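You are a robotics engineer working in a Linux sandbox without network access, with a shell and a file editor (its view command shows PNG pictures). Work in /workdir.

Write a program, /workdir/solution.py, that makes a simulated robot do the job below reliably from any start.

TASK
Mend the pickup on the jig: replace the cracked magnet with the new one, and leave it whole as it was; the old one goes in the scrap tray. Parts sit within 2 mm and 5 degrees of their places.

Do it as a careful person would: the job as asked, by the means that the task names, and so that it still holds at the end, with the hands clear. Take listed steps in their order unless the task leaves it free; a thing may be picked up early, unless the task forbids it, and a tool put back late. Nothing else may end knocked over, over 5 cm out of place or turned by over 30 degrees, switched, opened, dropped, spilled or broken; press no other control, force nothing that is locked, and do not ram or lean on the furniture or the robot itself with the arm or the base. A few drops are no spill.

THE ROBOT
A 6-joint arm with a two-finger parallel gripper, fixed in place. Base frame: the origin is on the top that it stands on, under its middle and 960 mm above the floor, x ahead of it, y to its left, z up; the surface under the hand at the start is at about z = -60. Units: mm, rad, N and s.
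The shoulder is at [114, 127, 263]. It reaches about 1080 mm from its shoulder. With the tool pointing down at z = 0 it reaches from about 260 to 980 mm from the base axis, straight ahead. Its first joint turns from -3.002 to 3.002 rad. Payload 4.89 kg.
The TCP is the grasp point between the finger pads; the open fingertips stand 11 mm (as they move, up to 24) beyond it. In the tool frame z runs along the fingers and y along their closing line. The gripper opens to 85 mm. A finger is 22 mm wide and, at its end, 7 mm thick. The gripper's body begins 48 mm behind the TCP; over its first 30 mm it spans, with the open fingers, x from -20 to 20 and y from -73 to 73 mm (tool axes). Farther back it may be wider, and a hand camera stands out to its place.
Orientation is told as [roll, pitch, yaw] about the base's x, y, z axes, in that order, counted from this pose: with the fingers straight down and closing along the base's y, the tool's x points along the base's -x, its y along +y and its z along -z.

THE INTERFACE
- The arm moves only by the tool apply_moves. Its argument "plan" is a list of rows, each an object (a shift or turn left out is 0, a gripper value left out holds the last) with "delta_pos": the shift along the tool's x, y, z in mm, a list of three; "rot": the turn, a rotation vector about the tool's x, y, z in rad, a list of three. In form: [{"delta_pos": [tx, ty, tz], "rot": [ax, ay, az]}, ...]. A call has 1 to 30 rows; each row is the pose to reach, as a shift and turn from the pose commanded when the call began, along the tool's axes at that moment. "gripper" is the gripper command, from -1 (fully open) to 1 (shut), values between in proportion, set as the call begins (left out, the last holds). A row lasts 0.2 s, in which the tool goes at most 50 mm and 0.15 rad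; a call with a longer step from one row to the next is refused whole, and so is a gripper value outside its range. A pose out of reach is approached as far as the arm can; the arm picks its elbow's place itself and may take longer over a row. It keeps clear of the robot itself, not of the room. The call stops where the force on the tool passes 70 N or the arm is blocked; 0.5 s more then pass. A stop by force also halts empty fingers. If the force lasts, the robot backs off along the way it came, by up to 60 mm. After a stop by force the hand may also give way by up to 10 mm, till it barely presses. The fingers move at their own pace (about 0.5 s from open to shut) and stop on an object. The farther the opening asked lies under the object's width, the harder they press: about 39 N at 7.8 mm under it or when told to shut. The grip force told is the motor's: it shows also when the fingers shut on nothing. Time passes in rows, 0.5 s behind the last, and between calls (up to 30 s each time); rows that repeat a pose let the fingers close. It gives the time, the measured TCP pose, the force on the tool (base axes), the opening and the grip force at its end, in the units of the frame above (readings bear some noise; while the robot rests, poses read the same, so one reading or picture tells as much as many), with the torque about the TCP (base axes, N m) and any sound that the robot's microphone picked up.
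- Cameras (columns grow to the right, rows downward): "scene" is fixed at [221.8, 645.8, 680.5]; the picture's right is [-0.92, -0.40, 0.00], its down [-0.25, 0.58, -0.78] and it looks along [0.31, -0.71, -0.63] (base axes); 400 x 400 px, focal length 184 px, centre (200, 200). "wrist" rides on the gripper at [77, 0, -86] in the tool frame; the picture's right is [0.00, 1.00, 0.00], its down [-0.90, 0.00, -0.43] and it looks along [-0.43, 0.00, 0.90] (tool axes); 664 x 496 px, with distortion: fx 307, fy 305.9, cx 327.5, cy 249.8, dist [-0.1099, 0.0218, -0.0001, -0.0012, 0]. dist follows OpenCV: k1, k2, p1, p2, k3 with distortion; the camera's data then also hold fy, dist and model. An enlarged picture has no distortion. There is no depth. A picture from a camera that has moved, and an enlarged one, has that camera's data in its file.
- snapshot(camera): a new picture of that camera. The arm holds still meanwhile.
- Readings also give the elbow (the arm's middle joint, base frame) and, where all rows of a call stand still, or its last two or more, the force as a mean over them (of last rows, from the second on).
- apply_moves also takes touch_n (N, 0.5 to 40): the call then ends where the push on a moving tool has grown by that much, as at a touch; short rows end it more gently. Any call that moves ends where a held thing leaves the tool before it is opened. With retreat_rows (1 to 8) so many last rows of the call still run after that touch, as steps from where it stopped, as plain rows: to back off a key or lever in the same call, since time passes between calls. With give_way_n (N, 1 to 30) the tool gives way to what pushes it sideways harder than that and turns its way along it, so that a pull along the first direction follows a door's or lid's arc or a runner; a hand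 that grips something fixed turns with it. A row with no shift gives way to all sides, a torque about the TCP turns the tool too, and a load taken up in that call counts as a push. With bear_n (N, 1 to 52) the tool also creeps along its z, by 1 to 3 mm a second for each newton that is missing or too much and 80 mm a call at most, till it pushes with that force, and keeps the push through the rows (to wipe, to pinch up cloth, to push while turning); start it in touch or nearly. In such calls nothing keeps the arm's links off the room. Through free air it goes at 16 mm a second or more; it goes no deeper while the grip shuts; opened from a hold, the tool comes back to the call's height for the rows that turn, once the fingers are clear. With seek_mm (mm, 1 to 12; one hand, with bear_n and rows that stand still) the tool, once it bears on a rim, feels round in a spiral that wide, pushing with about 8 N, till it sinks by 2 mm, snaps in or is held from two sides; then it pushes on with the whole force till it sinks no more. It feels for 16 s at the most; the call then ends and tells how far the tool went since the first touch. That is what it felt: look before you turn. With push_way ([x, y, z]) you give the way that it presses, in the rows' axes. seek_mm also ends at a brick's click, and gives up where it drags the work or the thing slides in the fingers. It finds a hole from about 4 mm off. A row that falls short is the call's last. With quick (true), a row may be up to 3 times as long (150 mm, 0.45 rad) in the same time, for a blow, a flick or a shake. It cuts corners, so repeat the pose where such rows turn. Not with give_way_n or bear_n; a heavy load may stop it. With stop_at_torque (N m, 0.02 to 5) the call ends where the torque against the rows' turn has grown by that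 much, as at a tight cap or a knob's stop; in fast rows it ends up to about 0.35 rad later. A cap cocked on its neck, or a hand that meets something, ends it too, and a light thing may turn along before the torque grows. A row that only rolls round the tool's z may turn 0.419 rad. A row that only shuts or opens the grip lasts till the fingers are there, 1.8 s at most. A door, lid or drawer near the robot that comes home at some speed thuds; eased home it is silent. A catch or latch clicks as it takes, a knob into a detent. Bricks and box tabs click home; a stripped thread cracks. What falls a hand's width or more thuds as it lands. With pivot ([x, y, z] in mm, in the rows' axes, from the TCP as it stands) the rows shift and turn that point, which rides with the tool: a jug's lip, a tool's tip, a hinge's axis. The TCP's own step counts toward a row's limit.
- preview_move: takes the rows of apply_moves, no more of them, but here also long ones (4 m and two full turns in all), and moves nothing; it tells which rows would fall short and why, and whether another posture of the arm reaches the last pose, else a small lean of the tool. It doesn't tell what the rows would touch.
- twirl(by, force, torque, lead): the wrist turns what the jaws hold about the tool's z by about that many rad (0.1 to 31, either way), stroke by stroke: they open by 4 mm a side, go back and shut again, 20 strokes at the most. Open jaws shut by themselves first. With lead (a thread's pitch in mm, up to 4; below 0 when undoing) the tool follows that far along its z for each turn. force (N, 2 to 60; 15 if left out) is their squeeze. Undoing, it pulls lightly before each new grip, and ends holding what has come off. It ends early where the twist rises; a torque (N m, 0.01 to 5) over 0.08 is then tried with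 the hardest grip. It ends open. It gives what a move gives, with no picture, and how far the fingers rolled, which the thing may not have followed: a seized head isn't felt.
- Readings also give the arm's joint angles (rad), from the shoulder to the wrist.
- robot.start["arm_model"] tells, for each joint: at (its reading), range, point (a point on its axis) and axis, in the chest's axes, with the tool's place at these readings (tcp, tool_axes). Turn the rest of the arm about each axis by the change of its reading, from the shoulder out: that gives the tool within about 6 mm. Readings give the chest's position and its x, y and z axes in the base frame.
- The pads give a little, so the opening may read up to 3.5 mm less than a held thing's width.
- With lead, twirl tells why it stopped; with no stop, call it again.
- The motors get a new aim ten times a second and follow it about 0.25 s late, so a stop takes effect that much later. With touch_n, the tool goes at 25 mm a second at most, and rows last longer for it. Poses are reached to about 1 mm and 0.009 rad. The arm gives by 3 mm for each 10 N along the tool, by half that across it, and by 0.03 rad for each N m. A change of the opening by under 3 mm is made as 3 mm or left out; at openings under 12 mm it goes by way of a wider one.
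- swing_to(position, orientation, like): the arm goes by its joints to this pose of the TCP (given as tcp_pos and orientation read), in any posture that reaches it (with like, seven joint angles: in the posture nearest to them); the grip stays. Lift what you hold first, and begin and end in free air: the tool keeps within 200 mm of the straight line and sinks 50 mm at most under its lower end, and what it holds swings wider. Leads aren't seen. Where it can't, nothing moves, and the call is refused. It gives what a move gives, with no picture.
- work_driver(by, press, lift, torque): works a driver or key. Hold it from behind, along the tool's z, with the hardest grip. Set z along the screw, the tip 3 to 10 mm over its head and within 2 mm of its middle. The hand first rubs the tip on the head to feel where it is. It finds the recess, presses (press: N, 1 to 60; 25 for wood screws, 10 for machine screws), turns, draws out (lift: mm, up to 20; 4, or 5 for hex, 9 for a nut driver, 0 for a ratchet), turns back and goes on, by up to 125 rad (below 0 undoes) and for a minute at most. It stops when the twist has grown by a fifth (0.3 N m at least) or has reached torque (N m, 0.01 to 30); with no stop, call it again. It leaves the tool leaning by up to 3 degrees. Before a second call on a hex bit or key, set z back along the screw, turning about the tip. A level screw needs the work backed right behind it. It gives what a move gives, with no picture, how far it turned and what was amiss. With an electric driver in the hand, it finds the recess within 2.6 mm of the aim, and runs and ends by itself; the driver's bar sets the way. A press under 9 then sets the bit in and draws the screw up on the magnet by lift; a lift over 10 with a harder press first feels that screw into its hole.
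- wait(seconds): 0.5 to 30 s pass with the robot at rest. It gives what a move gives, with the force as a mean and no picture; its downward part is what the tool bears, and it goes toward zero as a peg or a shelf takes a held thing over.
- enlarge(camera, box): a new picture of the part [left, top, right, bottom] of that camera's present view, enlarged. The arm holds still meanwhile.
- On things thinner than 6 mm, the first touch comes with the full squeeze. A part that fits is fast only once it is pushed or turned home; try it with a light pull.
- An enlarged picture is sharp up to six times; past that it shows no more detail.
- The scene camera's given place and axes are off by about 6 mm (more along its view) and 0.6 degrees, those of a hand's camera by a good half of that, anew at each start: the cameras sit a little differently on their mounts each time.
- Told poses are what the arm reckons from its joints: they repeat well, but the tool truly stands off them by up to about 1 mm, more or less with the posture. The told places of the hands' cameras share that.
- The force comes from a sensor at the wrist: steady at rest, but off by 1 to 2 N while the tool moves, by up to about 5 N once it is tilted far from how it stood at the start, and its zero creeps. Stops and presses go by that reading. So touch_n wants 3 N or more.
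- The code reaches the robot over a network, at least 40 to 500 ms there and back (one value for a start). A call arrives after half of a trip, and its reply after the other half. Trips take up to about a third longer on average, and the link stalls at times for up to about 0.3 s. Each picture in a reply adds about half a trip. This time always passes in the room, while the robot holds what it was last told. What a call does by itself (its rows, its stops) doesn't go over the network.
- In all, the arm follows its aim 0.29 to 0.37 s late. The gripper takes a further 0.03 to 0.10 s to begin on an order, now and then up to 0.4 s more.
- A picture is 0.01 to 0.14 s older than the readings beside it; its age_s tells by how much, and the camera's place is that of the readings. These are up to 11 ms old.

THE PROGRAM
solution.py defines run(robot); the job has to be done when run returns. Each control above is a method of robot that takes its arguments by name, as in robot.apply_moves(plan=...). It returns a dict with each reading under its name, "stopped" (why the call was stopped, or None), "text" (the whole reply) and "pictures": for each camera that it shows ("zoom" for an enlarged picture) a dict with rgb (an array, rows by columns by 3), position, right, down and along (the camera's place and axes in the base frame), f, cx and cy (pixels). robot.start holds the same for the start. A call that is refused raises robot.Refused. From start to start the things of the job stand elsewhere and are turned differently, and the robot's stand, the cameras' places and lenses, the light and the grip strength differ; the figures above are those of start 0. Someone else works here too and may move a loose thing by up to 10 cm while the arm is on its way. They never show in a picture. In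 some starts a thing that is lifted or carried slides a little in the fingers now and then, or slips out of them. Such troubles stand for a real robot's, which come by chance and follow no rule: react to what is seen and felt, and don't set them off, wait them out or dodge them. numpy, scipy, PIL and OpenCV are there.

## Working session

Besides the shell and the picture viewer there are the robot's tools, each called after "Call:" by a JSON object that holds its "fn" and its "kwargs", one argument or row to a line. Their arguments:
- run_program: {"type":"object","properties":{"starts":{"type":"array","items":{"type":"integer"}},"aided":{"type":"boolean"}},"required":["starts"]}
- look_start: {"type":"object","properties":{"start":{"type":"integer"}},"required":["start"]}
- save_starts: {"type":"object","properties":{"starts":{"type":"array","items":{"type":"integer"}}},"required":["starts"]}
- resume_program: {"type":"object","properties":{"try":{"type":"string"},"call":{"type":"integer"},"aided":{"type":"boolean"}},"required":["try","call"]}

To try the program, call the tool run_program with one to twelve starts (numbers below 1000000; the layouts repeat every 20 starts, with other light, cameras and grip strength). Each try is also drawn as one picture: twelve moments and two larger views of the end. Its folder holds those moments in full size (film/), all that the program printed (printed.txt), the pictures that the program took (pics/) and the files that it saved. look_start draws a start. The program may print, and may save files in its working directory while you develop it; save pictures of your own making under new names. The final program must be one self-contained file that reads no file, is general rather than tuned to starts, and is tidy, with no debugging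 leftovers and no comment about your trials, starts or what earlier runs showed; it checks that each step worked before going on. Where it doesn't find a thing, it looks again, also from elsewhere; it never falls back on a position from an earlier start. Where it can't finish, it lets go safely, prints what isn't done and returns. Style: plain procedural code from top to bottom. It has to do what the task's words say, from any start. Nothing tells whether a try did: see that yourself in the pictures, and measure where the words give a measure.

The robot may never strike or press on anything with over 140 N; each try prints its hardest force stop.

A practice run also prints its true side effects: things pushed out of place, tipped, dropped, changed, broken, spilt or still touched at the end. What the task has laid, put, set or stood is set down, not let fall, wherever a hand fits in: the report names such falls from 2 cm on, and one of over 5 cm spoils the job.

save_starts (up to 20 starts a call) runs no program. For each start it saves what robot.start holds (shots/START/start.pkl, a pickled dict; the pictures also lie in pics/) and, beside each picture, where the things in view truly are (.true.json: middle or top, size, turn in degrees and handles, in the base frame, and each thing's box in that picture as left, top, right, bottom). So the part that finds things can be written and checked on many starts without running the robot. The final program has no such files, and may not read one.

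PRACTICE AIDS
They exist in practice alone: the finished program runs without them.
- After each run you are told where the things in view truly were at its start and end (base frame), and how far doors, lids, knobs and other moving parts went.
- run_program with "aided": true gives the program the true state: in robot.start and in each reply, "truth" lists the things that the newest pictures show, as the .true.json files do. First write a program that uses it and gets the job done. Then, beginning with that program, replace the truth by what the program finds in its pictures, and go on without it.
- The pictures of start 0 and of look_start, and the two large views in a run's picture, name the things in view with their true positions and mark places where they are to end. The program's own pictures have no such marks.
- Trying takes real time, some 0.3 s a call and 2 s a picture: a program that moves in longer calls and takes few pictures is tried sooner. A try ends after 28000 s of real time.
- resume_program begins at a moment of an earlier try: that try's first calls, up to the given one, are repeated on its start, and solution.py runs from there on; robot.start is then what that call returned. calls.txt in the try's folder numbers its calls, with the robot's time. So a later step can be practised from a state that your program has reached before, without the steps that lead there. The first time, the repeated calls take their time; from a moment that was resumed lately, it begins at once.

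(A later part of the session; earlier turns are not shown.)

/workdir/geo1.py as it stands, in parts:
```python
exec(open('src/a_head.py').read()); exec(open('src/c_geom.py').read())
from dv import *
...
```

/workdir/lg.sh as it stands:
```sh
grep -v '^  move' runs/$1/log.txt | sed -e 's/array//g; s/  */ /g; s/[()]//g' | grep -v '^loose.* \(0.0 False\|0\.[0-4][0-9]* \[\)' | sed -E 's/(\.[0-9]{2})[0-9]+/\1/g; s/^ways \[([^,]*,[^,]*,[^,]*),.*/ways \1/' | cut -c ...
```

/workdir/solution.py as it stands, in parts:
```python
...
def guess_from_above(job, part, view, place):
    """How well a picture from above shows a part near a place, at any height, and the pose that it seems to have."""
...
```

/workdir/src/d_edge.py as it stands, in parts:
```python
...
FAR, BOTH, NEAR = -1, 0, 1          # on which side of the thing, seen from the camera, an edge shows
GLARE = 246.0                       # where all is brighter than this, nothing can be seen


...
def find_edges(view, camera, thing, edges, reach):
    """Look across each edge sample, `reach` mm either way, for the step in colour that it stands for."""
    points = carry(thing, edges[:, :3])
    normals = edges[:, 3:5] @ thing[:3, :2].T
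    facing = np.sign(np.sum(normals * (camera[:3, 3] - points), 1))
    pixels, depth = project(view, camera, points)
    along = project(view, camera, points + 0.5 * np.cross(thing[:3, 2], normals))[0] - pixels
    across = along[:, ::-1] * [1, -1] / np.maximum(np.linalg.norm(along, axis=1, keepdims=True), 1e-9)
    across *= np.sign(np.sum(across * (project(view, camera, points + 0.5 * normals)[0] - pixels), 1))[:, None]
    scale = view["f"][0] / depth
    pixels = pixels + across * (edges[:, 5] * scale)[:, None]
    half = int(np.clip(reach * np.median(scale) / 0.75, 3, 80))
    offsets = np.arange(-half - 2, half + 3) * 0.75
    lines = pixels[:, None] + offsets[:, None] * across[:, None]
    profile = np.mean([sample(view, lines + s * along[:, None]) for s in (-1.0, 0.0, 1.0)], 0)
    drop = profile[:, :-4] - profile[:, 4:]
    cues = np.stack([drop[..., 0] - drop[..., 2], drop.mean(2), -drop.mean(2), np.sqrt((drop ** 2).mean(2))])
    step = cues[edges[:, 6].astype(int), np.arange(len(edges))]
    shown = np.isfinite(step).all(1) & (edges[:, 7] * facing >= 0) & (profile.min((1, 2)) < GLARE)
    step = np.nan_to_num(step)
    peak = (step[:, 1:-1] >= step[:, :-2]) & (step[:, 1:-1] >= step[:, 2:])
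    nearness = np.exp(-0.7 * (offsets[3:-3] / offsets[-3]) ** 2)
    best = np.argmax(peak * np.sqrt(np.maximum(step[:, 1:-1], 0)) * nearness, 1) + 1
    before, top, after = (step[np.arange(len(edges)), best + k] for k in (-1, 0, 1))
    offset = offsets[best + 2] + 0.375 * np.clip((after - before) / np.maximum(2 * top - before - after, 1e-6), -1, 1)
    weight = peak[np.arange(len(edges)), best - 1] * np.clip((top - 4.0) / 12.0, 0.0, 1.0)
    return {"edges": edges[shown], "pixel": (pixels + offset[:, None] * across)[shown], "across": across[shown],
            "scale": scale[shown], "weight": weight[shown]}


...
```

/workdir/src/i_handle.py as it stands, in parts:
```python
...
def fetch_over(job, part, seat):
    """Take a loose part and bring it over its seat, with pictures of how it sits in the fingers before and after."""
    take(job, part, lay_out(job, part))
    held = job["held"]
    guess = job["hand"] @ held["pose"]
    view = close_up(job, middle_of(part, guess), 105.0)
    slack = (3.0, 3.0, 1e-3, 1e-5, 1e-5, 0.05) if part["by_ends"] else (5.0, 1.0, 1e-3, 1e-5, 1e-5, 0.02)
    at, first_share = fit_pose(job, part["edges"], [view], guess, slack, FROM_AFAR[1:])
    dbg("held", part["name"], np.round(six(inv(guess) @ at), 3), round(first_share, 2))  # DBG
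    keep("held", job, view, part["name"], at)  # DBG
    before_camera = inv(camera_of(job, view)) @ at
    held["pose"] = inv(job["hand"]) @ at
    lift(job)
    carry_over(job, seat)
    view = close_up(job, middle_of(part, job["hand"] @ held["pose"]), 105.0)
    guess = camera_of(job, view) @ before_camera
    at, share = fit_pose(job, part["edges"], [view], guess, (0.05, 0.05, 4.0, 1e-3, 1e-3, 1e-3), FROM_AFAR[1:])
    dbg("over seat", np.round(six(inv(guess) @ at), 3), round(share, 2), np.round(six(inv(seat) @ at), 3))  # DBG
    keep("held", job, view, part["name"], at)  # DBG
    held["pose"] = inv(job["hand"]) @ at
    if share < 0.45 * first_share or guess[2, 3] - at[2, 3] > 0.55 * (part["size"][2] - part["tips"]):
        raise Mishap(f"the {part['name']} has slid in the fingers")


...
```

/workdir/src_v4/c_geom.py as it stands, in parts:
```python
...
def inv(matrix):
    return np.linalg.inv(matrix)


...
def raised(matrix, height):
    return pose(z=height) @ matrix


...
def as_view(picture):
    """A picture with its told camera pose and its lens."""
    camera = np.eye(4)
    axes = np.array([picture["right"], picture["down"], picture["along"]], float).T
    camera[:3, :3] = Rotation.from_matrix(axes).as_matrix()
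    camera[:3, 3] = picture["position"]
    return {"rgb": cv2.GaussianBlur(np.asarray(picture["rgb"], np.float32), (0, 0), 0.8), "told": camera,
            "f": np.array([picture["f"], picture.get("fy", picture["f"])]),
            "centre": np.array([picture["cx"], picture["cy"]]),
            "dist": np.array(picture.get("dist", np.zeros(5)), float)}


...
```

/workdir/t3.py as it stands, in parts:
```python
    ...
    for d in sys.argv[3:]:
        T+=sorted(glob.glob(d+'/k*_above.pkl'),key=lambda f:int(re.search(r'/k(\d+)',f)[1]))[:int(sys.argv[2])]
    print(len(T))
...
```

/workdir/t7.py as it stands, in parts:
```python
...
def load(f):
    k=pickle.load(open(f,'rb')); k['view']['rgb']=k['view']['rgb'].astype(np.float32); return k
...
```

```bash
cd /workdir && cat > margins.py <<'P'
import glob,re,sys,numpy as np
num=lambda s:np.array(re.findall(r'-?\d+\.?\d*(?:e-?\d+)?',s),float)
for d in sys.argv[1:]:
    out=[];step='';like=0;name=''
    for l in open(d+'/log.txt'):
        l=l.strip(); v=num(l)
        if l.startswith('====='): step=l[6:]
        elif l.startswith('jig') and (v[0]<0.85 or v[-1]<0.8): out.append(f'jig {v[0]:.2f} {v[-1]:.2f}')
        elif l.startswith('calib') and np.median(v[-5:])<0.7: out.append(f'calib {v[-5:]}')
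        elif l.startswith('tray') and v[0]<0.87: out.append(f'tray {v[0]}')
        elif l.startswith('loose'): like=v[3]; name=l.split('(')[0][6:]; out+=[f'{name}none'] if v[:3].tolist() in ([57,12,5],[64.8,17.7,11],[70,40,18]) and like<0.5 else []
        elif l.startswith(('True','False')) and like*v[0]<0.62: out.append(f'{name}{l.split()[0][0]} {like:.2f}*{v[0]:.2f}')
        elif l.startswith(('seated','spacers','coil')) and (v[-1]<0.68 or l[0]=='s' and np.hypot(*v[:2])>1.3): out.append(f"{l.split('[')[0]}{v[[0,1,-1]]}")
        elif l.startswith('held') and (v[-1]<0.6 or np.hypot(*v[:2])>2.0): out.append(f"{l.split('[')[0]}{v[[0,1,-1]]}")
        elif l.startswith('over seat') and (v[6]<0.55 or abs(v[2])>1.0): out.append(f"over({step[8:]}) {v[[2,6]]}")
        elif l.startswith(('hopped','slid in','BUMP','!!!!!','rolled')): out.append(l[:50])
        elif l.startswith('top') and 'cover' not in l and np.abs(v).max()>0.55: out.append(l)
        elif l.startswith('press') and 'True' not in l: out.append(l)
        elif l.startswith('floor') and abs(v[0])>1.0: out.append(l[:12])
        elif l.startswith('set down') and abs(v[-1])>2.0: out.append(f"{l.split('[')[0]}{v[-1]:.1f}")
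    print(d[5:],'; '.join(out))
P
python3 margins.py runs/025_* runs/027_*
```

```text
025_start104 cream coil none
025_start105 slid in -0.9 True [ 0.2  0.5 -0.2]; slid in 0.9 True [ 0.  -0.5  0.6]
025_start106 hopped in 0.8 3.14
025_start107 over(new magnet in) [1.81 0.51]; slid in 3.6 False [-10.2  -1.4   7. ]
025_start108 
025_start109 
025_start110 
025_start111 over(new magnet in) [-0.758  0.51 ]; cream coil none; held cover [-0.161 -0.127  0.59 ]
025_start118 !!!!! the cracked magnet left the fingers; cracked magnet none; !!!!! the cream coil left the fingers; seated cream coil [0.337 0.802 0.27 ]; hopped in 0.8 3.14
025_start135 seated cover [0.838 0.444 0.65 ]
025_start137 slid in -0.9 True [ 0.4  0.3 -0.4]
025_start138 
027_start1200 cream coil none
027_start1201 new magnet T 1.00*0.00; new magnet T 0.62*0.66; new magnet F 0.55*0.46; new magnet T 0.62*0.63; new magnet F 0.55*0.39; new magnet none; new magnet F 0.68*0.64; new magnet none; new magnet F 0.58*0.21; new magnet none; new magnet F 0.61*0.35
027_start1202 set down cover 2.5; over(new magnet in) [1.335 0.63 ]; slid in -3.6 False [9.5 1.  2.9]
027_start1203 calib [0.68 0.94 0.68 0.94 0.61]; cover none; cover none
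027_start1204 slid in -1.8 True [2.2 0.8 0.7]; slid in -3.6 False [9.5 1.7 2.5]
027_start1205 slid in -0.9 True [ 2.1 -1.1 -0.6]
027_start1206 slid in -0.9 True [ 0.7 -1.1  0.5]; cream coil T 1.00*0.33; cream coil none; hopped in 0.8 4.71
027_start1207 over(new magnet in) [1.955 0.57 ]; slid in 3.6 False [-10.3  -0.1   6.7]
027_start1208 over(new magnet in) [-2.064  0.66 ]; over(black coil back) [1.042 0.22 ]; !!!!! the black coil has slid in the fingers; set down black coil 6.1; seated black coil [-0.06   0.574  0.28 ]; hopped in 0.8 3.14
027_start1209 new magnet none; new magnet T 0.63*0.64; new magnet F 0.55*0.41; new magnet T 0.62*0.35; new magnet F 0.57*0.36; new magnet none; new magnet F 0.55*0.19; new magnet none; new magnet F 0.54*0.29; new magnet none; new magnet F 0.64*0.33; new magnet F 0.71*0.58; over(new magnet in) [1.069 0.67 ]; slid in 3.6 False [-11.2  -0.9   5.7]; over(e cover on) [-3.43  0.76]
027_start1210 
027_start1211 cream coil none; cream coil none; cream coil none; cream coil none; cream coil none; cream coil none; cream coil F 0.54*0.37; cream coil none; cream coil none; cream coil none; cream coil none; cream coil none; cream coil none; cream coil none; cream coil none; cream coil none; cream coil none; cream coil T 0.73*0.80; cream coil none
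```

```bash
cd /workdir && bash lg.sh 027_start1211 | sed -n '/cream coil back/,/cover on/p' | head -30; grep 'set down cream' runs/027_start1211/log.txt; ls runs/027_start1211/*.pkl | sed 's/.*\///' | tr '\n' ' '; cat show_k.py
```

```text
===== put the cream coil back
seek cream coil [1.0, [655.4, 266.5, -0. ], 0.84, [772.9, 195.3, -0. ], 0.83, [750.4, 196.5, 0. ]]
loose cream coil 64.8, 11.0, 17.7 0.54 [759.16 214.87 -39.77 -0.08 -0.02 -0.01]
 False 0.37 [758.44, 220.72, -40.59, 0.86 , 0.00, -0.00], [15.6, 23.9, 15.1, 23.4]
loose cream coil 64.8, 17.7, 11.0 0.73 [655.75 265.12 -59.13 -0. -0.01 -0.01]
 True 0.8 [655.47, 265.30, -59.94, -0.02, 0.00, -0.00], [ 0.7, 0.2, 0.1, -0.4]
ways 0.0, True, 0.0
held cream coil [ 0.17 -0.36 -0. 0. 0. 0.00] 0.98
over seat [ 0.00 -0.01 -0.03 0. -0. -0. ] 0.98 [-0.90 -0.09 16.96 0. -0. -0.00]
lower -0.13 [-0.00 -0.08 -0.13 0. -0. -0.00]
pushed -0.13
seated cream coil [ 0.42 -0.14 -0. 0. 0. -0.00] 0.98
top cream coil [-0.2]
===== click the cover on
set down cream coil [655.41 265.29 -60.1    0.     0.    -0.01] 0.09999751712899752
k001_map.pkl k002_wide.pkl k003_above.pkl k004_loose.pkl k005_loose.pkl k006_loose.pkl k007_map.pkl k008_seated.pkl k009_map.pkl k010_seated.pkl k011_map.pkl k012_seated.pkl k013_map.pkl k014_above.pkl k015_loose.pkl k016_loose.pkl k017_loose.pkl k018_map.pkl k019_above.pkl k020_loose.pkl k021_loose.pkl k022_loose.pkl k023_held.pkl k024_held.pkl k025_seated.pkl k026_map.pkl k027_above.pkl k028_loose.pkl k029_loose.pkl k030_loose.pkl k031_held.pkl k032_held.pkl k033_seated.pkl k034_map.pkl k035_above.pkl k036_wide.pkl k037_above.pkl k038_above.pkl k039_loose.pkl k040_loose.pkl k041_loose.pkl k042_above.pkl k043_above.pkl k044_above.pkl k045_above.pkl k046_above.pkl k047_above.pkl k048_loose.pkl k049_loose.pkl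 k050_loose.pkl k051_held.pkl k052_held.pkl k053_seated.pkl k054_map.pkl k055_above.pkl k056_loose.pkl k057_loose.pkl k058_loose.pkl k059_held.pkl k060_held.pkl k061_seated.pkl k062_above.pkl k063_loose.pkl k064_loose.pkl k065_loose.pkl import sys,pickle,glob,numpy as np,cv2,dv
G={}; exec(open('solution.py').read(),G)
P={p['name']:p for p in G['PARTS']}
P.update({p['name']+'|'+str(i):f for p in G['PARTS'] for i,f in enumerate((p,)+p['toppled'])})
ims=[]
for f in sys.argv[3:]:
    k=pickle.load(open(f,'rb')); v=k['view']; v['rgb']=v['rgb'].astype(np.float32)
    cam=v['told']@k['mount']
    if k['kind'] in('above','wide','map'):
        im=np.clip(v['rgb'],0,255).astype(np.uint8)[:,:,::-1].copy(); cv2.putText(im,f.replace('runs/','')+' '+k['name'],(3,18),0,0.6,(0,255,255),2); ims.append(im)
    else: ims.append(dv.overlay(G,v,cam,k['guess'],P[k['name']]['edges'],txt=f.replace('runs/','')))
dv.tile(ims,int(sys.argv[1]),sc=float(sys.argv[2]))
```

```bash
cd /workdir && d=runs/027_start1211; python3 show_k.py 3 0.7 $d/k035_above.pkl $d/k037_above.pkl $d/k047_above.pkl $d/k048_loose.pkl $d/k049_loose.pkl $d/k050_loose.pkl; grep -A12 'cream coil back' $d/log.txt | grep loose | cut -c1-150
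```

```text
loose cream coil (64.8, 17.7, 11.0) 0.44 [655.35 265.   -59.3   -0.03  -0.03  -0.01]
loose cream coil (64.8, 17.7, 11.0) 0.0 False
loose cream coil (64.8, 11.0, 17.7) 0.0 False
loose cream coil (64.8, 17.7, 11.0) 0.44 [655.42 265.39 -59.42  -0.01   0.01  -0.  ]
loose cream coil (64.8, 17.7, 11.0) 0.0 False
loose cream coil (64.8, 11.0, 17.7) 0.0 False
```

View /workdir/m.png

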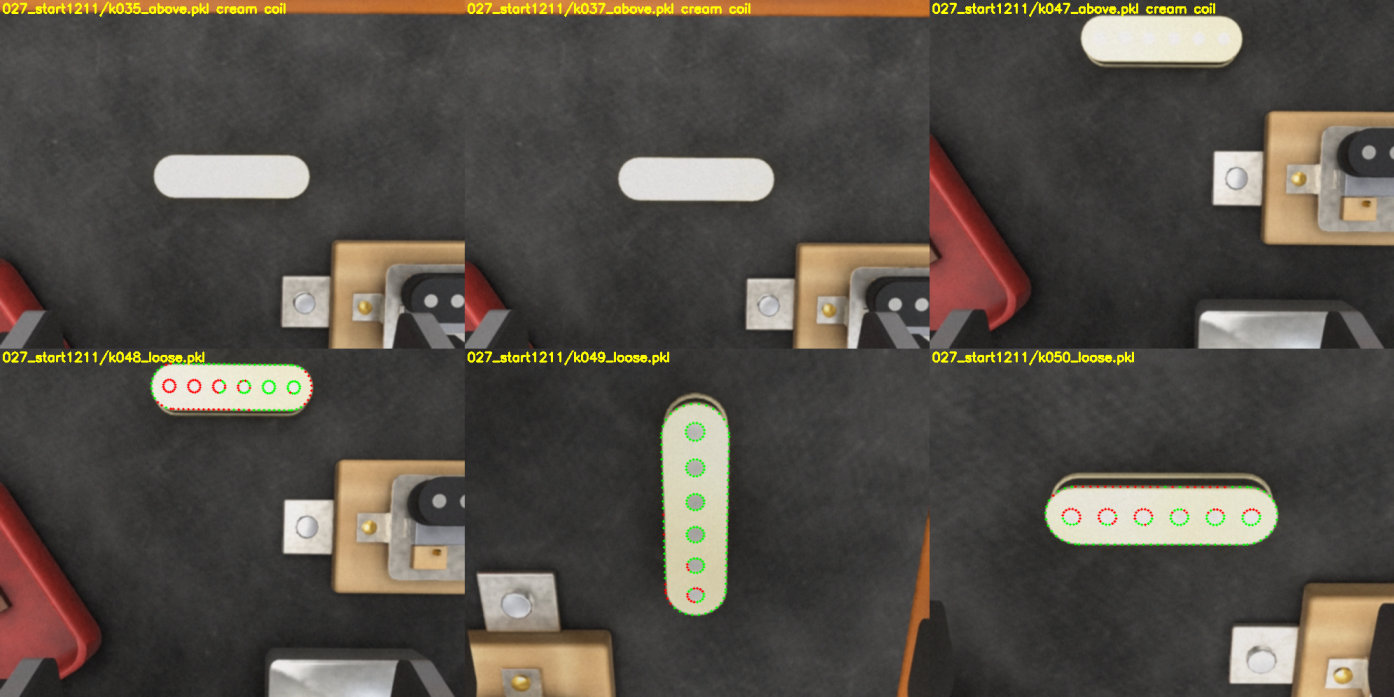

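```bash
cd /workdir && cat > t10.py <<'P'
import glob,pickle,numpy as np,cv2
out=[]
for d in sorted(glob.glob('runs/02[3-7]_*')):
    for f in sorted(glob.glob(d+'/k*_above.pkl')):
        k=pickle.load(open(f,'rb'))
        if k['name']=='cream coil':
            rgb=k['view']['rgb']; h,w=rgb.shape[:2]; c=rgb[h//2-8:h//2+8,w//2-80:w//2+80].reshape(-1,3)
            out.append(f"{d[5:].replace('_start','/')}:{np.percentile(rgb.min(2),99.8):.0f}/{np.percentile(c.min(1),5):.0f}"); break
print(' '.join(out))
P
python3 t10.py
```

```text
023/1:255/218 023/10:236/34 023/11:228/200 023/12:252/166 023/14:252/68 023/4:252/41 023/6:242/183 023/7:243/165 023/9:245/150 024/100:248/206 024/101:250/169 024/102:255/43 024/103:230/46 024/112:255/197 024/113:231/173 024/114:244/187 024/115:238/44 024/116:255/212 024/117:242/207 024/119:222/151 025/104:255/245 025/105:253/194 025/106:221/160 025/107:252/172 025/108:254/206 025/109:234/37 025/110:254/197 025/111:254/205 025/118:250/163 025/135:242/166 025/137:255/187 025/138:255/198 026/1:246/196 026/10:237/34 026/12:252/27 026/14:255/220 026/16:240/72 026/18:229/42 026/4:255/58 026/5:255/44 026/7:241/163 026/9:236/143 027/1200:254/203 027/1201:254/198 027/1202:254/175 027/1203:238/178 027/1204:251/180 027/1205:214/150 027/1206:228/166 027/1207:255/232 027/1208:240/174 027/1209:241/150 027/1210:253/200 027/1211:221/216
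```

```bash
cd /workdir && python3 - <<'P'
def sub(f, a, b):
    s=open(f).read()
    assert s.count(a)==1, (f, a, s.count(a))
    open(f,'w').write(s.replace(a,b))
sub('src/c_geom.py','''    """A picture with its told camera pose and its lens."""
''','''    """A picture with its told camera pose, its lens and the brightness from which on it is burnt out."""
''')
sub('src/c_geom.py','''    return {"rgb": cv2.GaussianBlur(np.asarray(picture["rgb"], np.float32), (0, 0), 0.8), "told": camera,
''','''    rgb = cv2.GaussianBlur(np.asarray(picture["rgb"], np.float32), (0, 0), 0.8)
    return {"rgb": rgb, "glare": max(195.0, np.percentile(rgb.min(2), 99.8) - 9.0), "told": camera,
''')
sub('src/d_edge.py','''GLARE = 246.0                       # where all is brighter than this, nothing can be seen
''','')
sub('src/d_edge.py','< GLARE)','< view["glare"])')
sub('src/i_handle.py','''    held["pose"] = inv(job["hand"]) @ at
    if share < 0.45 * first_share or guess[2, 3] - at[2, 3] > 0.55 * (part["size"][2] - part["tips"]):
''','''    sunk = max(0.0, guess[2, 3] - at[2, 3])
    held["pose"] = inv(job["hand"]) @ raised(guess, -sunk)
    if share < 0.45 * first_share or sunk > 0.55 * (part["size"][2] - part["tips"]):
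''')
P
./build.sh; cat > t11.py <<'P'
import sys,glob,pickle,re,numpy as np,multiprocessing as mp,cv2
cv2.setNumThreads(1)
import solution as S
S.on_bench=lambda job,at:True
P={p['name']:p for p in S.PARTS}
def one(f):
    k=pickle.load(open(f,'rb')); v=k['view']; v['rgb']=v['rgb'].astype(np.float32); job={'mount':k['mount'],'bench':k['bench']}
    g=max(195.0,np.percentile(v['rgb'].min(2),99.8)-9)
    if g>240: return None
    part=P[k['name']]; R=[]
    for gl in (246,g):
        v['glare']=gl; R.append([S.guess_from_above(job,form,v,k['guess'])[0] for form in (part,)+part['toppled']])
    R=np.array(R)
    if (np.abs(R[0]-R[1])*(R.max(0)>0.45)).max()>0.04: return f"{f[5:-10]} {k['name']} {g:.0f} {np.round(R[0],2)} -> {np.round(R[1],2)}"
if __name__=='__main__':
    T=[f for d in sys.argv[1:] for f in sorted(glob.glob(d+'/k*_above.pkl'))]
    print(len(T))
    with mp.Pool() as p:
        for o in p.imap(one,T):
            if o: print(o,flush=True)
P
OMP_NUM_THREADS=1 timeout 560 python3 t11.py runs/027_* runs/025_* runs/026_start{18,9,10}
```

```text
264
027_start1203/k049 cover 201 [0.99 0.67 0.42] -> [0.99 0.67 0.49]
027_start1211/k003 new magnet 239 [1.   0.35] -> [1.   0.49]
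027_start1211/k035 cream coil 212 [0.44 0.   0.  ] -> [1. 0. 0.]
027_start1211/k037 cream coil 213 [0.44 0.   0.03] -> [0.99 0.   0.03]
027_start1211/k038 cream coil 240 [0.4  0.47 0.54] -> [0.48 0.48 0.54]
027_start1211/k043 cream coil 229 [0.45 0.28 0.  ] -> [0.57 0.28 0.  ]
025_start105/k019 new magnet 232 [1.   0.37] -> [1.   0.45]
026_start10/k003 new magnet 224 [0.97 0.36] -> [0.97 0.45]
```

Call:
{"fn": "run_program", "kwargs": {
  "starts": [2212,2213,2214,2215,2216,2217,2218,2219,2223,2222,2227,2237]
}}

```text
start 2212: the program ran to its end; ended at 678 s after 297 calls; force stops 0; side effects: none; picture: runs/028_start2212/film.png
truly, at the start (base frame, mm): new magnet middle [555.0, -19.0, -57.0], turned 97.0 degrees; pickup cover middle [705.0, 60.0, -30.0], turned 180.0 degrees; hum scrap top [455.0, 94.0, -56.0], turned -167.0 degrees; scrap tray middle [455.0, 94.0, -46.0], turned -167.0 degrees; maple offcut middle [510.0, -220.0, -50.0], turned 180.0 degrees; sponge middle [690.0, -200.0, -44.0]
truly, at the end (base frame, mm): pickup cover middle [705.0, 60.0, -30.0], turned 180.0 degrees; cracked magnet middle [456.0, 93.0, -53.0], turned -166.0 degrees; hum scrap top [455.0, 94.0, -56.0], turned -167.0 degrees; pickup chart middle [805.0, -68.0, -32.0], turned 180.0 degrees; magnet rest middle [855.0, 100.0, -53.0], turned 180.0 degrees; scrap tray middle [455.0, 94.0, -46.0], turned -167.0 degrees; sponge middle [690.0, -200.0, -44.0]; rewound cream pickup middle [851.0, -213.0, -51.0], turned 174.0 degrees; maple offcut middle [510.0, -220.0, -50.0], turned 180.0 degrees
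truly, parts that move: tone knob turns from 0 (shut) to 280 (open) degrees: 140 at the start, 140 to 140 on the way, 140 at the end; volume knob turns from 0 (shut) to 280 (open) degrees: 140 at the start, 140 to 140 on the way, 140 at the end
Done: the new magnet is in the closed pickup and the cracked one is in the scrap tray.

start 2213: the program ran to its end; ended at 643 s after 296 calls; force stops 0; side effects: none; picture: runs/028_start2213/film.png
truly, at the start (base frame, mm): new magnet middle [777.0, 95.0, -57.0], turned -125.0 degrees; pickup cover middle [655.0, 110.0, -30.0], turned 180.0 degrees; hum scrap top [498.0, 158.0, -56.0], turned 166.0 degrees; scrap tray middle [498.0, 158.0, -46.0], turned 166.0 degrees; magnet rest middle [805.0, 150.0, -53.0], turned 180.0 degrees
truly, at the end (base frame, mm): pickup cover middle [655.0, 110.0, -30.0], turned -180.0 degrees; cracked magnet middle [498.0, 158.0, -53.0], turned 166.0 degrees; hum scrap top [498.0, 158.0, -56.0], turned 166.0 degrees; pickup chart middle [755.0, -19.0, -32.0], turned 180.0 degrees; magnet rest middle [805.0, 150.0, -53.0], turned 180.0 degrees; scrap tray middle [498.0, 158.0, -46.0], turned 166.0 degrees; sponge middle [640.0, -150.0, -44.0]; rewound cream pickup middle [801.0, -163.0, -51.0], turned 174.0 degrees; maple offcut middle [460.0, -170.0, -50.0], turned 180.0 degrees
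truly, parts that move: tone knob turns from 0 (shut) to 280 (open) degrees: 140 at the start, 140 to 140 on the way, 140 at the end; volume knob turns from 0 (shut) to 280 (open) degrees: 140 at the start, 140 to 140 on the way, 140 at the end
Done: the new magnet is in the closed pickup and the cracked one is in the scrap tray.

start 2214: the program ran to its end; ended at 638 s after 305 calls; force stops 0; side effects: none; picture: runs/028_start2214/film.png
truly, at the start (base frame, mm): new magnet middle [869.0, 153.0, -57.0], turned 101.0 degrees; pickup cover middle [655.0, 60.0, -30.0], turned 180.0 degrees; hum scrap top [492.0, 53.0, -56.0], turned 178.0 degrees; scrap tray middle [492.0, 53.0, -46.0], turned 178.0 degrees
truly, at the end (base frame, mm): pickup cover middle [655.0, 60.0, -30.0], turned 180.0 degrees; cracked magnet middle [494.0, 52.0, -53.0], turned 178.0 degrees; hum scrap top [492.0, 53.0, -56.0], turned 178.0 degrees; pickup chart middle [755.0, -69.0, -32.0], turned 180.0 degrees; magnet rest middle [805.0, 100.0, -53.0], turned 180.0 degrees; scrap tray middle [492.0, 53.0, -46.0], turned 178.0 degrees; sponge middle [640.0, -200.0, -44.0]; rewound cream pickup middle [801.0, -213.0, -51.0], turned 174.0 degrees; maple offcut middle [460.0, -220.0, -50.0], turned 180.0 degrees
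truly, parts that move: tone knob turns from 0 (shut) to 280 (open) degrees: 140 at the start, 140 to 140 on the way, 140 at the end; volume knob turns from 0 (shut) to 280 (open) degrees: 140 at the start, 140 to 140 on the way, 140 at the end
Done: the new magnet is in the closed pickup and the cracked one is in the scrap tray.

start 2215: the program ran to its end; ended at 628 s after 296 calls; force stops 0; side effects: none; picture: runs/028_start2215/film.png
truly, at the start (base frame, mm): new magnet middle [613.0, 194.0, -57.0], turned -70.0 degrees; pickup cover middle [555.0, 110.0, -30.0], turned 180.0 degrees; hum scrap top [372.0, 66.0, -56.0], turned 173.0 degrees; magnet rest middle [705.0, 150.0, -53.0], turned 180.0 degrees; pickup chart middle [655.0, -18.0, -32.0], turned 180.0 degrees; scrap tray middle [372.0, 66.0, -46.0], turned 173.0 degrees
truly, at the end (base frame, mm): pickup cover middle [555.0, 110.0, -30.0], turned 180.0 degrees; cracked magnet middle [371.0, 66.0, -53.0], turned 174.0 degrees; hum scrap top [372.0, 66.0, -56.0], turned 173.0 degrees; pickup chart middle [655.0, -18.0, -32.0], turned 180.0 degrees; magnet rest middle [705.0, 150.0, -53.0], turned 180.0 degrees; scrap tray middle [372.0, 66.0, -46.0], turned 173.0 degrees; sponge middle [540.0, -150.0, -44.0]; rewound cream pickup middle [701.0, -163.0, -51.0], turned 174.0 degrees; maple offcut middle [360.0, -170.0, -50.0], turned 180.0 degrees
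truly, parts that move: tone knob turns from 0 (shut) to 280 (open) degrees: 140 at the start, 140 to 140 on the way, 140 at the end; volume knob turns from 0 (shut) to 280 (open) degrees: 140 at the start, 140 to 140 on the way, 140 at the end
Done: the new magnet is in the closed pickup and the cracked one is in the scrap tray.

start 2216: the program ran to its end; ended at 905 s after 359 calls; force stops 0; side effects: none; picture: runs/028_start2216/film.png
truly, at the start (base frame, mm): new magnet middle [627.0, 207.0, -57.0], turned 167.0 degrees; pickup cover middle [705.0, 110.0, -30.0], turned 180.0 degrees; hum scrap top [487.0, -4.0, -56.0], turned -145.0 degrees; maple offcut middle [510.0, -170.0, -50.0], turned 180.0 degrees; scrap tray middle [487.0, -4.0, -46.0], turned -145.0 degrees; open tin of wax middle [630.0, -290.0, -52.0], turned 180.0 degrees; masking tape middle [510.0, -390.0, -47.0], turned 180.0 degrees; sponge middle [690.0, -150.0, -44.0]
truly, at the end (base frame, mm): pickup cover middle [705.0, 110.0, -30.0], turned 180.0 degrees; cracked magnet middle [488.0, -5.0, -53.0], turned -146.0 degrees; hum scrap top [487.0, -4.0, -56.0], turned -145.0 degrees; pickup chart middle [805.0, -18.0, -32.0], turned 180.0 degrees; magnet rest middle [855.0, 150.0, -53.0], turned 180.0 degrees; scrap tray middle [487.0, -4.0, -46.0], turned -145.0 degrees; sponge middle [690.0, -150.0, -44.0]; rewound cream pickup middle [851.0, -163.0, -51.0], turned 174.0 degrees; maple offcut middle [510.0, -170.0, -50.0], turned 180.0 degrees
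truly, parts that move: tone knob turns from 0 (shut) to 280 (open) degrees: 140 at the start, 140 to 140 on the way, 140 at the end; volume knob turns from 0 (shut) to 280 (open) degrees: 140 at the start, 140 to 140 on the way, 140 at the end
Done: the new magnet is in the closed pickup and the cracked one is in the scrap tray.

start 2217: the program ran to its end; ended at 681 s after 322 calls; force stops 0; side effects: none; picture: runs/028_start2217/film.png
truly, at the start (base frame, mm): new magnet middle [685.0, 125.0, -54.0], turned -116.0 degrees; pickup cover middle [755.0, 110.0, -30.0], turned 180.0 degrees; hum scrap top [497.0, 141.0, -56.0], turned -178.0 degrees; scrap tray middle [497.0, 141.0, -46.0], turned -178.0 degrees
truly, at the end (base frame, mm): pickup cover middle [755.0, 110.0, -30.0], turned 180.0 degrees; cracked magnet middle [497.0, 142.0, -53.0], turned -178.0 degrees; hum scrap top [497.0, 141.0, -56.0], turned -178.0 degrees; pickup chart middle [855.0, -18.0, -32.0], turned 180.0 degrees; magnet rest middle [905.0, 150.0, -53.0], turned 180.0 degrees; sponge middle [740.0, -150.0, -44.0]; scrap tray middle [497.0, 141.0, -46.0], turned -178.0 degrees; rewound cream pickup middle [901.0, -163.0, -51.0], turned 174.0 degrees; maple offcut middle [560.0, -170.0, -50.0], turned 180.0 degrees
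truly, parts that move: tone knob turns from 0 (shut) to 280 (open) degrees: 140 at the start, 140 to 140 on the way, 140 at the end; volume knob turns from 0 (shut) to 280 (open) degrees: 140 at the start, 140 to 140 on the way, 140 at the end
Done: the new magnet is in the closed pickup and the cracked one is in the scrap tray.

start 2218: the program ran to its end; ended at 729 s after 315 calls; force stops 0; side effects: none; picture: runs/028_start2218/film.png
truly, at the start (base frame, mm): new magnet middle [784.0, 189.0, -57.0], turned 141.0 degrees; pickup cover middle [655.0, 210.0, -30.0], turned 180.0 degrees; hum scrap top [518.0, 112.0, -56.0], turned 159.0 degrees; maple offcut middle [460.0, -70.0, -50.0], turned 180.0 degrees; sponge middle [640.0, -50.0, -44.0]; open tin of wax middle [580.0, -190.0, -52.0], turned 180.0 degrees; masking tape middle [460.0, -290.0, -47.0], turned 180.0 degrees; scrap tray middle [518.0, 112.0, -46.0], turned 159.0 degrees; rewound cream pickup middle [801.0, -63.0, -51.0], turned 174.0 degrees; pickup chart middle [755.0, 82.0, -32.0], turned 180.0 degrees
truly, at the end (base frame, mm): pickup cover middle [655.0, 210.0, -30.0], turned 180.0 degrees; cracked magnet middle [519.0, 112.0, -53.0], turned 158.0 degrees; hum scrap top [518.0, 112.0, -56.0], turned 159.0 degrees; pickup chart middle [755.0, 82.0, -32.0], turned 180.0 degrees; magnet rest middle [805.0, 250.0, -53.0], turned 180.0 degrees; scrap tray middle [518.0, 112.0, -46.0], turned 159.0 degrees; sponge middle [640.0, -50.0, -44.0]; rewound cream pickup middle [801.0, -63.0, -51.0], turned 174.0 degrees; maple offcut middle [460.0, -70.0, -50.0], turned 180.0 degrees
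truly, parts that move: tone knob turns from 0 (shut) to 280 (open) degrees: 140 at the start, 140 to 140 on the way, 140 at the end; volume knob turns from 0 (shut) to 280 (open) degrees: 140 at the start, 140 to 140 on the way, 140 at the end
Done: the new magnet is in the closed pickup and the cracked one is in the scrap tray.

start 2219: the program ran to its end; ended at 821 s after 425 calls; force stops 0; side effects: none; picture: runs/028_start2219/film.png
truly, at the start (base frame, mm): new magnet middle [741.0, 153.0, -57.0], turned -33.0 degrees; pickup cover middle [705.0, 60.0, -30.0], turned 180.0 degrees; hum scrap top [495.0, -32.0, -56.0], turned -154.0 degrees; scrap tray middle [495.0, -32.0, -46.0], turned -154.0 degrees
truly, at the end (base frame, mm): pickup cover middle [705.0, 60.0, -30.0], turned -180.0 degrees; cracked magnet middle [496.0, -33.0, -53.0], turned -154.0 degrees; hum scrap top [495.0, -32.0, -56.0], turned -154.0 degrees; pickup chart middle [805.0, -68.0, -32.0], turned 180.0 degrees; magnet rest middle [855.0, 100.0, -53.0], turned 180.0 degrees; scrap tray middle [495.0, -32.0, -46.0], turned -154.0 degrees; sponge middle [690.0, -200.0, -44.0]; rewound cream pickup middle [851.0, -213.0, -51.0], turned 174.0 degrees; maple offcut middle [510.0, -220.0, -50.0], turned 180.0 degrees
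truly, parts that move: tone knob turns from 0 (shut) to 280 (open) degrees: 140 at the start, 140 to 140 on the way, 140 at the end; volume knob turns from 0 (shut) to 280 (open) degrees: 140 at the start, 140 to 140 on the way, 140 at the end
Trying to put the black coil back: the fingers do not get down beside the black coil.
Trying to put the black coil back: the black coil left the fingers.
Done: the new magnet is in the closed pickup and the cracked one is in the scrap tray.

start 2223: the program ran to its end; ended at 750 s after 322 calls; force stops 0; side effects: none; picture: runs/028_start2223/film.png
truly, at the start (base frame, mm): new magnet middle [619.0, 92.0, -50.0], turned 32.0 degrees; pickup cover middle [555.0, 110.0, -30.0], turned 180.0 degrees; hum scrap top [390.0, 99.0, -56.0], turned -166.0 degrees; scrap tray middle [390.0, 99.0, -46.0], turned -166.0 degrees; pickup chart middle [655.0, -18.0, -32.0], turned 180.0 degrees; sponge middle [540.0, -150.0, -44.0]; maple offcut middle [360.0, -170.0, -50.0], turned 180.0 degrees; magnet rest middle [705.0, 150.0, -53.0], turned 180.0 degrees
truly, at the end (base frame, mm): pickup cover middle [555.0, 110.0, -30.0], turned 180.0 degrees; cracked magnet middle [389.0, 100.0, -53.0], turned -166.0 degrees; hum scrap top [390.0, 99.0, -56.0], turned -166.0 degrees; pickup chart middle [655.0, -18.0, -32.0], turned 180.0 degrees; magnet rest middle [705.0, 150.0, -53.0], turned 180.0 degrees; scrap tray middle [390.0, 99.0, -46.0], turned -166.0 degrees; sponge middle [540.0, -150.0, -44.0]; rewound cream pickup middle [701.0, -163.0, -51.0], turned 174.0 degrees; maple offcut middle [360.0, -170.0, -50.0], turned 180.0 degrees
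truly, parts that move: tone knob turns from 0 (shut) to 280 (open) degrees: 140 at the start, 140 to 140 on the way, 140 at the end; volume knob turns from 0 (shut) to 280 (open) degrees: 140 at the start, 140 to 140 on the way, 140 at the end
Done: the new magnet is in the closed pickup and the cracked one is in the scrap tray.

start 2222: the program ran to its end; ended at 868 s after 359 calls; force stops 0; side effects: none; picture: runs/028_start2222/film.png
truly, at the start (base frame, mm): new magnet middle [887.0, 174.0, -55.0], turned -61.0 degrees; pickup cover middle [755.0, 160.0, -30.0], turned 180.0 degrees; hum scrap top [575.0, 55.0, -56.0], turned -142.0 degrees
truly, at the end (base frame, mm): pickup cover middle [755.0, 160.0, -30.0], turned 180.0 degrees; cracked magnet middle [575.0, 56.0, -53.0], turned -142.0 degrees; hum scrap top [575.0, 55.0, -56.0], turned -142.0 degrees; magnet rest middle [887.0, 137.0, -53.0], turned 178.0 degrees; pickup chart middle [855.0, 31.0, -32.0], turned 180.0 degrees; scrap tray middle [575.0, 55.0, -46.0], turned -142.0 degrees; sponge middle [740.0, -100.0, -44.0]; rewound cream pickup middle [901.0, -113.0, -51.0], turned 174.0 degrees; maple offcut middle [560.0, -120.0, -50.0], turned 180.0 degrees
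truly, parts that move: tone knob turns from 0 (shut) to 280 (open) degrees: 140 at the start, 140 to 140 on the way, 140 at the end; volume knob turns from 0 (shut) to 280 (open) degrees: 140 at the start, 140 to 140 on the way, 140 at the end
Trying to put the black coil back: the fingers did not get hold of the black coil.
Done: the new magnet is in the closed pickup and the cracked one is in the scrap tray.

start 2227: the program ran to its end; ended at 743 s after 321 calls; force stops 0; side effects: none; picture: runs/028_start2227/film.png
truly, at the start (base frame, mm): pickup cover middle [555.0, 260.0, -30.0], turned 180.0 degrees; hum scrap top [387.0, 178.0, -56.0], turned 176.0 degrees
truly, at the end (base frame, mm): pickup cover middle [555.0, 260.0, -30.0], turned 180.0 degrees; cracked magnet middle [388.0, 178.0, -53.0], turned 174.0 degrees; hum scrap top [387.0, 178.0, -56.0], turned 176.0 degrees; pickup chart middle [655.0, 132.0, -32.0], turned 180.0 degrees; magnet rest middle [694.0, 318.0, -53.0], turned -164.0 degrees; scrap tray middle [387.0, 178.0, -46.0], turned 176.0 degrees; sponge middle [540.0, 0.0, -44.0]; rewound cream pickup middle [701.0, -13.0, -51.0], turned 174.0 degrees; maple offcut middle [360.0, -20.0, -50.0], turned 180.0 degrees
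truly, parts that move: tone knob turns from 0 (shut) to 280 (open) degrees: 140 at the start, 140 to 140 on the way, 140 at the end; volume knob turns from 0 (shut) to 280 (open) degrees: 140 at the start, 140 to 140 on the way, 140 at the end
Done: the new magnet is in the closed pickup and the cracked one is in the scrap tray.

start 2237: the program ran to its end; ended at 680 s after 322 calls; force stops 0; side effects: none; picture: runs/028_start2237/film.png
truly, at the start (base frame, mm): new magnet middle [685.0, 125.0, -54.0], turned -116.0 degrees; pickup cover middle [755.0, 110.0, -30.0], turned 180.0 degrees; hum scrap top [497.0, 141.0, -56.0], turned -178.0 degrees; scrap tray middle [497.0, 141.0, -46.0], turned -178.0 degrees; magnet rest middle [905.0, 150.0, -53.0], turned 180.0 degrees
truly, at the end (base frame, mm): pickup cover middle [755.0, 110.0, -30.0], turned 180.0 degrees; cracked magnet middle [497.0, 142.0, -53.0], turned -178.0 degrees; hum scrap top [497.0, 141.0, -56.0], turned -178.0 degrees; pickup chart middle [855.0, -18.0, -32.0], turned 180.0 degrees; magnet rest middle [905.0, 150.0, -53.0], turned 180.0 degrees; sponge middle [740.0, -150.0, -44.0]; scrap tray middle [497.0, 141.0, -46.0], turned -178.0 degrees; rewound cream pickup middle [901.0, -163.0, -51.0], turned 174.0 degrees; maple offcut middle [560.0, -170.0, -50.0], turned 180.0 degrees
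truly, parts that move: tone knob turns from 0 (shut) to 280 (open) degrees: 140 at the start, 140 to 140 on the way, 140 at the end; volume knob turns from 0 (shut) to 280 (open) degrees: 140 at the start, 140 to 140 on the way, 140 at the end
Done: the new magnet is in the closed pickup and the cracked one is in the scrap tray.
```

```bash
cd /workdir && python3 margins.py runs/028_* | sed -E 's/(([a-z]+ )+none; ){2,}/(none..) /g' | cut -c1-600; bash lg.sh 028_start2219 | sed -n '/black coil back/,/cream coil back/p' | head -40;  bash lg.sh 028_start2222 | sed -n '/black coil back/,/cream coil back/p' | head -20
```

```text
028_start2212 slid in 0.9 True [0.3 0.2 0.9]
028_start2213 
028_start2214 set down cover 3.2; set down cream coil 2.3; slid in 1.8 True [-0.9 -2.9  0.3]
028_start2215 
028_start2216 new magnet T 0.65*0.54; new magnet none; new magnet T 0.63*0.32; new magnet F 0.65*0.53; new magnet T 0.50*0.46; new magnet F 0.52*0.32; new magnet none; new magnet F 0.55*0.25; new magnet none; new magnet F 0.59*0.36; new magnet T 0.55*0.72; new magnet F 0.69*0.63; new magnet none; hopped in 0.8 3.14
028_start2217 
028_start2218 black coil T 1.00*0.33; black coil F 0.52*0.11; black coil F 0.56*0.15
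028_start2219 new magnet T 0.85*0.72; !!!!! the fingers do not get down beside the black; seated black coil [-0.456  0.521  0.19 ]; black coil T 0.69*0.85; !!!!! the black coil left the fingers; seated black coil [-0.485  0.706  0.22 ]; black coil T 0.67*0.86; cream coil none; seated cover [1.409 0.093 0.76 ]
028_start2222 over(new magnet in) [1.504 0.69 ]; !!!!! the fingers did not get hold of the black co; seated black coil [0.149 1.482 0.27 ]; black coil none; black coil none
028_start2223 new magnet F 0.68*0.53
028_start2227 slid in 0.9 True [ 0.  -0.8 -0.4]; over(cream coil back) [-1.535  0.82 ]
028_start2237 
===== put the black coil back
loose black coil 64.8, 17.7, 11.0 0.74 [841.91 55.02 -58.75 0. -0.03 -0. ]
 True 0.9 [841.77, 54.34, -60.07, -0.03, -0.00, -0.00], [-0.5, -1.2, -0.1, -0.8]
loose black coil 64.8, 17.7, 11.0 0.55 [840.9 56.87 -64.66 0.19 0.04 -0.01]
loose black coil 64.8, 11.0, 17.7 0.52 [841.35 57.3 -55.91 0.3 0.07 -0.02]
ways 0.0, True, 0.0
!!!!! the fingers do not get down beside the black coil
===== put the black coil back
seated black coil [-0.45 0.52 -0. -0. -0. 0.00] 0.19
loose black coil 64.8, 17.7, 11.0 1.0 [897.97 45.11 -57.7 -0.01 0.04 -0.06]
 True 1.0 [898.87, 44.31, -59.86, -0.07, -0.00, -0.06], [ 0. , -1.2, 0.3, -1. ]
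ways 0.01, True, 0.0
awkward True 0.0 9.41
set down black coil [770.31 140.5 -59.4 0. 0. -0. ] 0.10
loose black coil 64.8, 17.7, 11.0 0.78 [769.97 140.55 -57.24 -0. 0.08 0. ]
 True 0.85 [770.55, 141.29, -59.70, 0.05, -0.00, -0.00], [-0.8, 0.1, -0.7, 0.2]
loose black coil 64.8, 17.7, 11.0 0.55 [770.95 142.67 -63.42 0.2 0.03 -0. ]
loose black coil 64.8, 11.0, 17.7 0.56 [770.34 142.89 -55.43 0.29 0.08 -0.01]
ways 0.0, True, 0.0
seated new magnet [ 0.90 -0.27 0. -0. 0. 0.00] 0.7
top new magnet [-0. -0.]
loose black coil 64.8, 17.7, 11.0 0.69 [770.93 140.62 -58.61 -0.01 -0.04 0. ]
 True 0.85 [770.53, 140.88, -60.09, 0.01, -0.01 , -0.00], [-1.2, -0.8, -0.5, -0.2]
loose black coil 64.8, 17.7, 11.0 0.57 [771.01 144.02 -56.79 0.32 -0.12 0.02]
ways 0.0, True, 0.0
held black coil [-0.22 0.11 0. -0. -0. 0.00] 1.0
!!!!! the black coil left the fingers
===== put the black coil back
seated black coil [-0.48 0.70 -0. -0. -0. 0.00] 0.22
loose black coil 64.8, 17.7, 11.0 0.8 [743.03 111.98 -59.42 0.01 -0.03 -0. ]
 True 0.96 [742.96, 112.02, -60.39, 0.02, -0.00, 0.00], [-1.4, -1. , -1. , -0.6]
loose black coil 64.8, 17.7, 11.0 0.54 [743.27 109.06 -58.08 -0.26 -0.15 -0.03]
ways 0.04, True, 0.0
awkward True 0.0 5.48
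set down black coil [770.31 140.5 -59.4 0. 0. -0. ] 0.20
loose black coil 64.8, 17.7, 11.0 0.67 [770.38 141.12 -58.43 0. -0.05 -0. ]
 True 0.86 [770.08, 140.25, -60.17, -0.05 , -0.01, 0. ], [-0.7, -1.6, 0.1, -0.8]
loose black coil 64.8, 17.7, 11.0 0.54 [770.48 137.71 -56.19 -0.32 -0.15 -0.03]
ways 0.0, True, 0.0
seated new magnet [ 0.97 -0.30 0. -0. 0. 0.00] 0.75
===== put the black coil back
loose black coil 64.8, 17.7, 11.0 0.91 [647.47 215.17 -60.32 0. 0.01 -0.01]
 True 1.0 [647.43, 214.78, -59.90, -0.03, 0.01 , -0.01], [ 0.6, 0. , -0. , -0.6]
ways 0.0, True, 0.0
!!!!! the fingers did not get hold of the black coil
===== put the black coil back
seated black coil [ 0.14 1.48 -0. -0. 0. 0.00] 0.27
seek black coil [1.0, [608.8, 151.2, 0.1], 0.71, [628.8, 152.4, 0.1], 0.71, [588.8, 148.7, 0.1]]
loose black coil 64.8, 17.7, 11.0 0.92 [610.15 150.47 -60.23 -0. 0.01 0.07]
 True 1.0 [610.17, 150.27, -59.98, 0.01 , 0.00, 0.07], [-0.1, 0.1, -0.3, -0.1]
ways 0.0, True, 0.0
seated new magnet [ 0.56 -0.24 -0. 0. 0. 0.00] 0.89
top new magnet [-0.2 -0.2]
loose black coil 64.8, 17.7, 11.0 0.91 [610.39 149.92 -60.33 -0. 0.01 0.07]
 True 1.0 [610.32 , 149.91, -60.11, 0. , 0.00, 0.07], [-0.2, -0.2, -0.3, -0.3]
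ways 0.0, True, 0.0
held black coil [ 0.02 0.2 -0. 0. -0. 0. ] 1.0
over seat [ 0. -0.01 -0.02 0. 0. 0. ] 1.0 [ 0.11 -0.17 17.52 -0.00 0.00 0.00]
lower 0.12 [ 0.20 0.04 0.12 -0.00 0.00 0.00]
pushed 0.12
```

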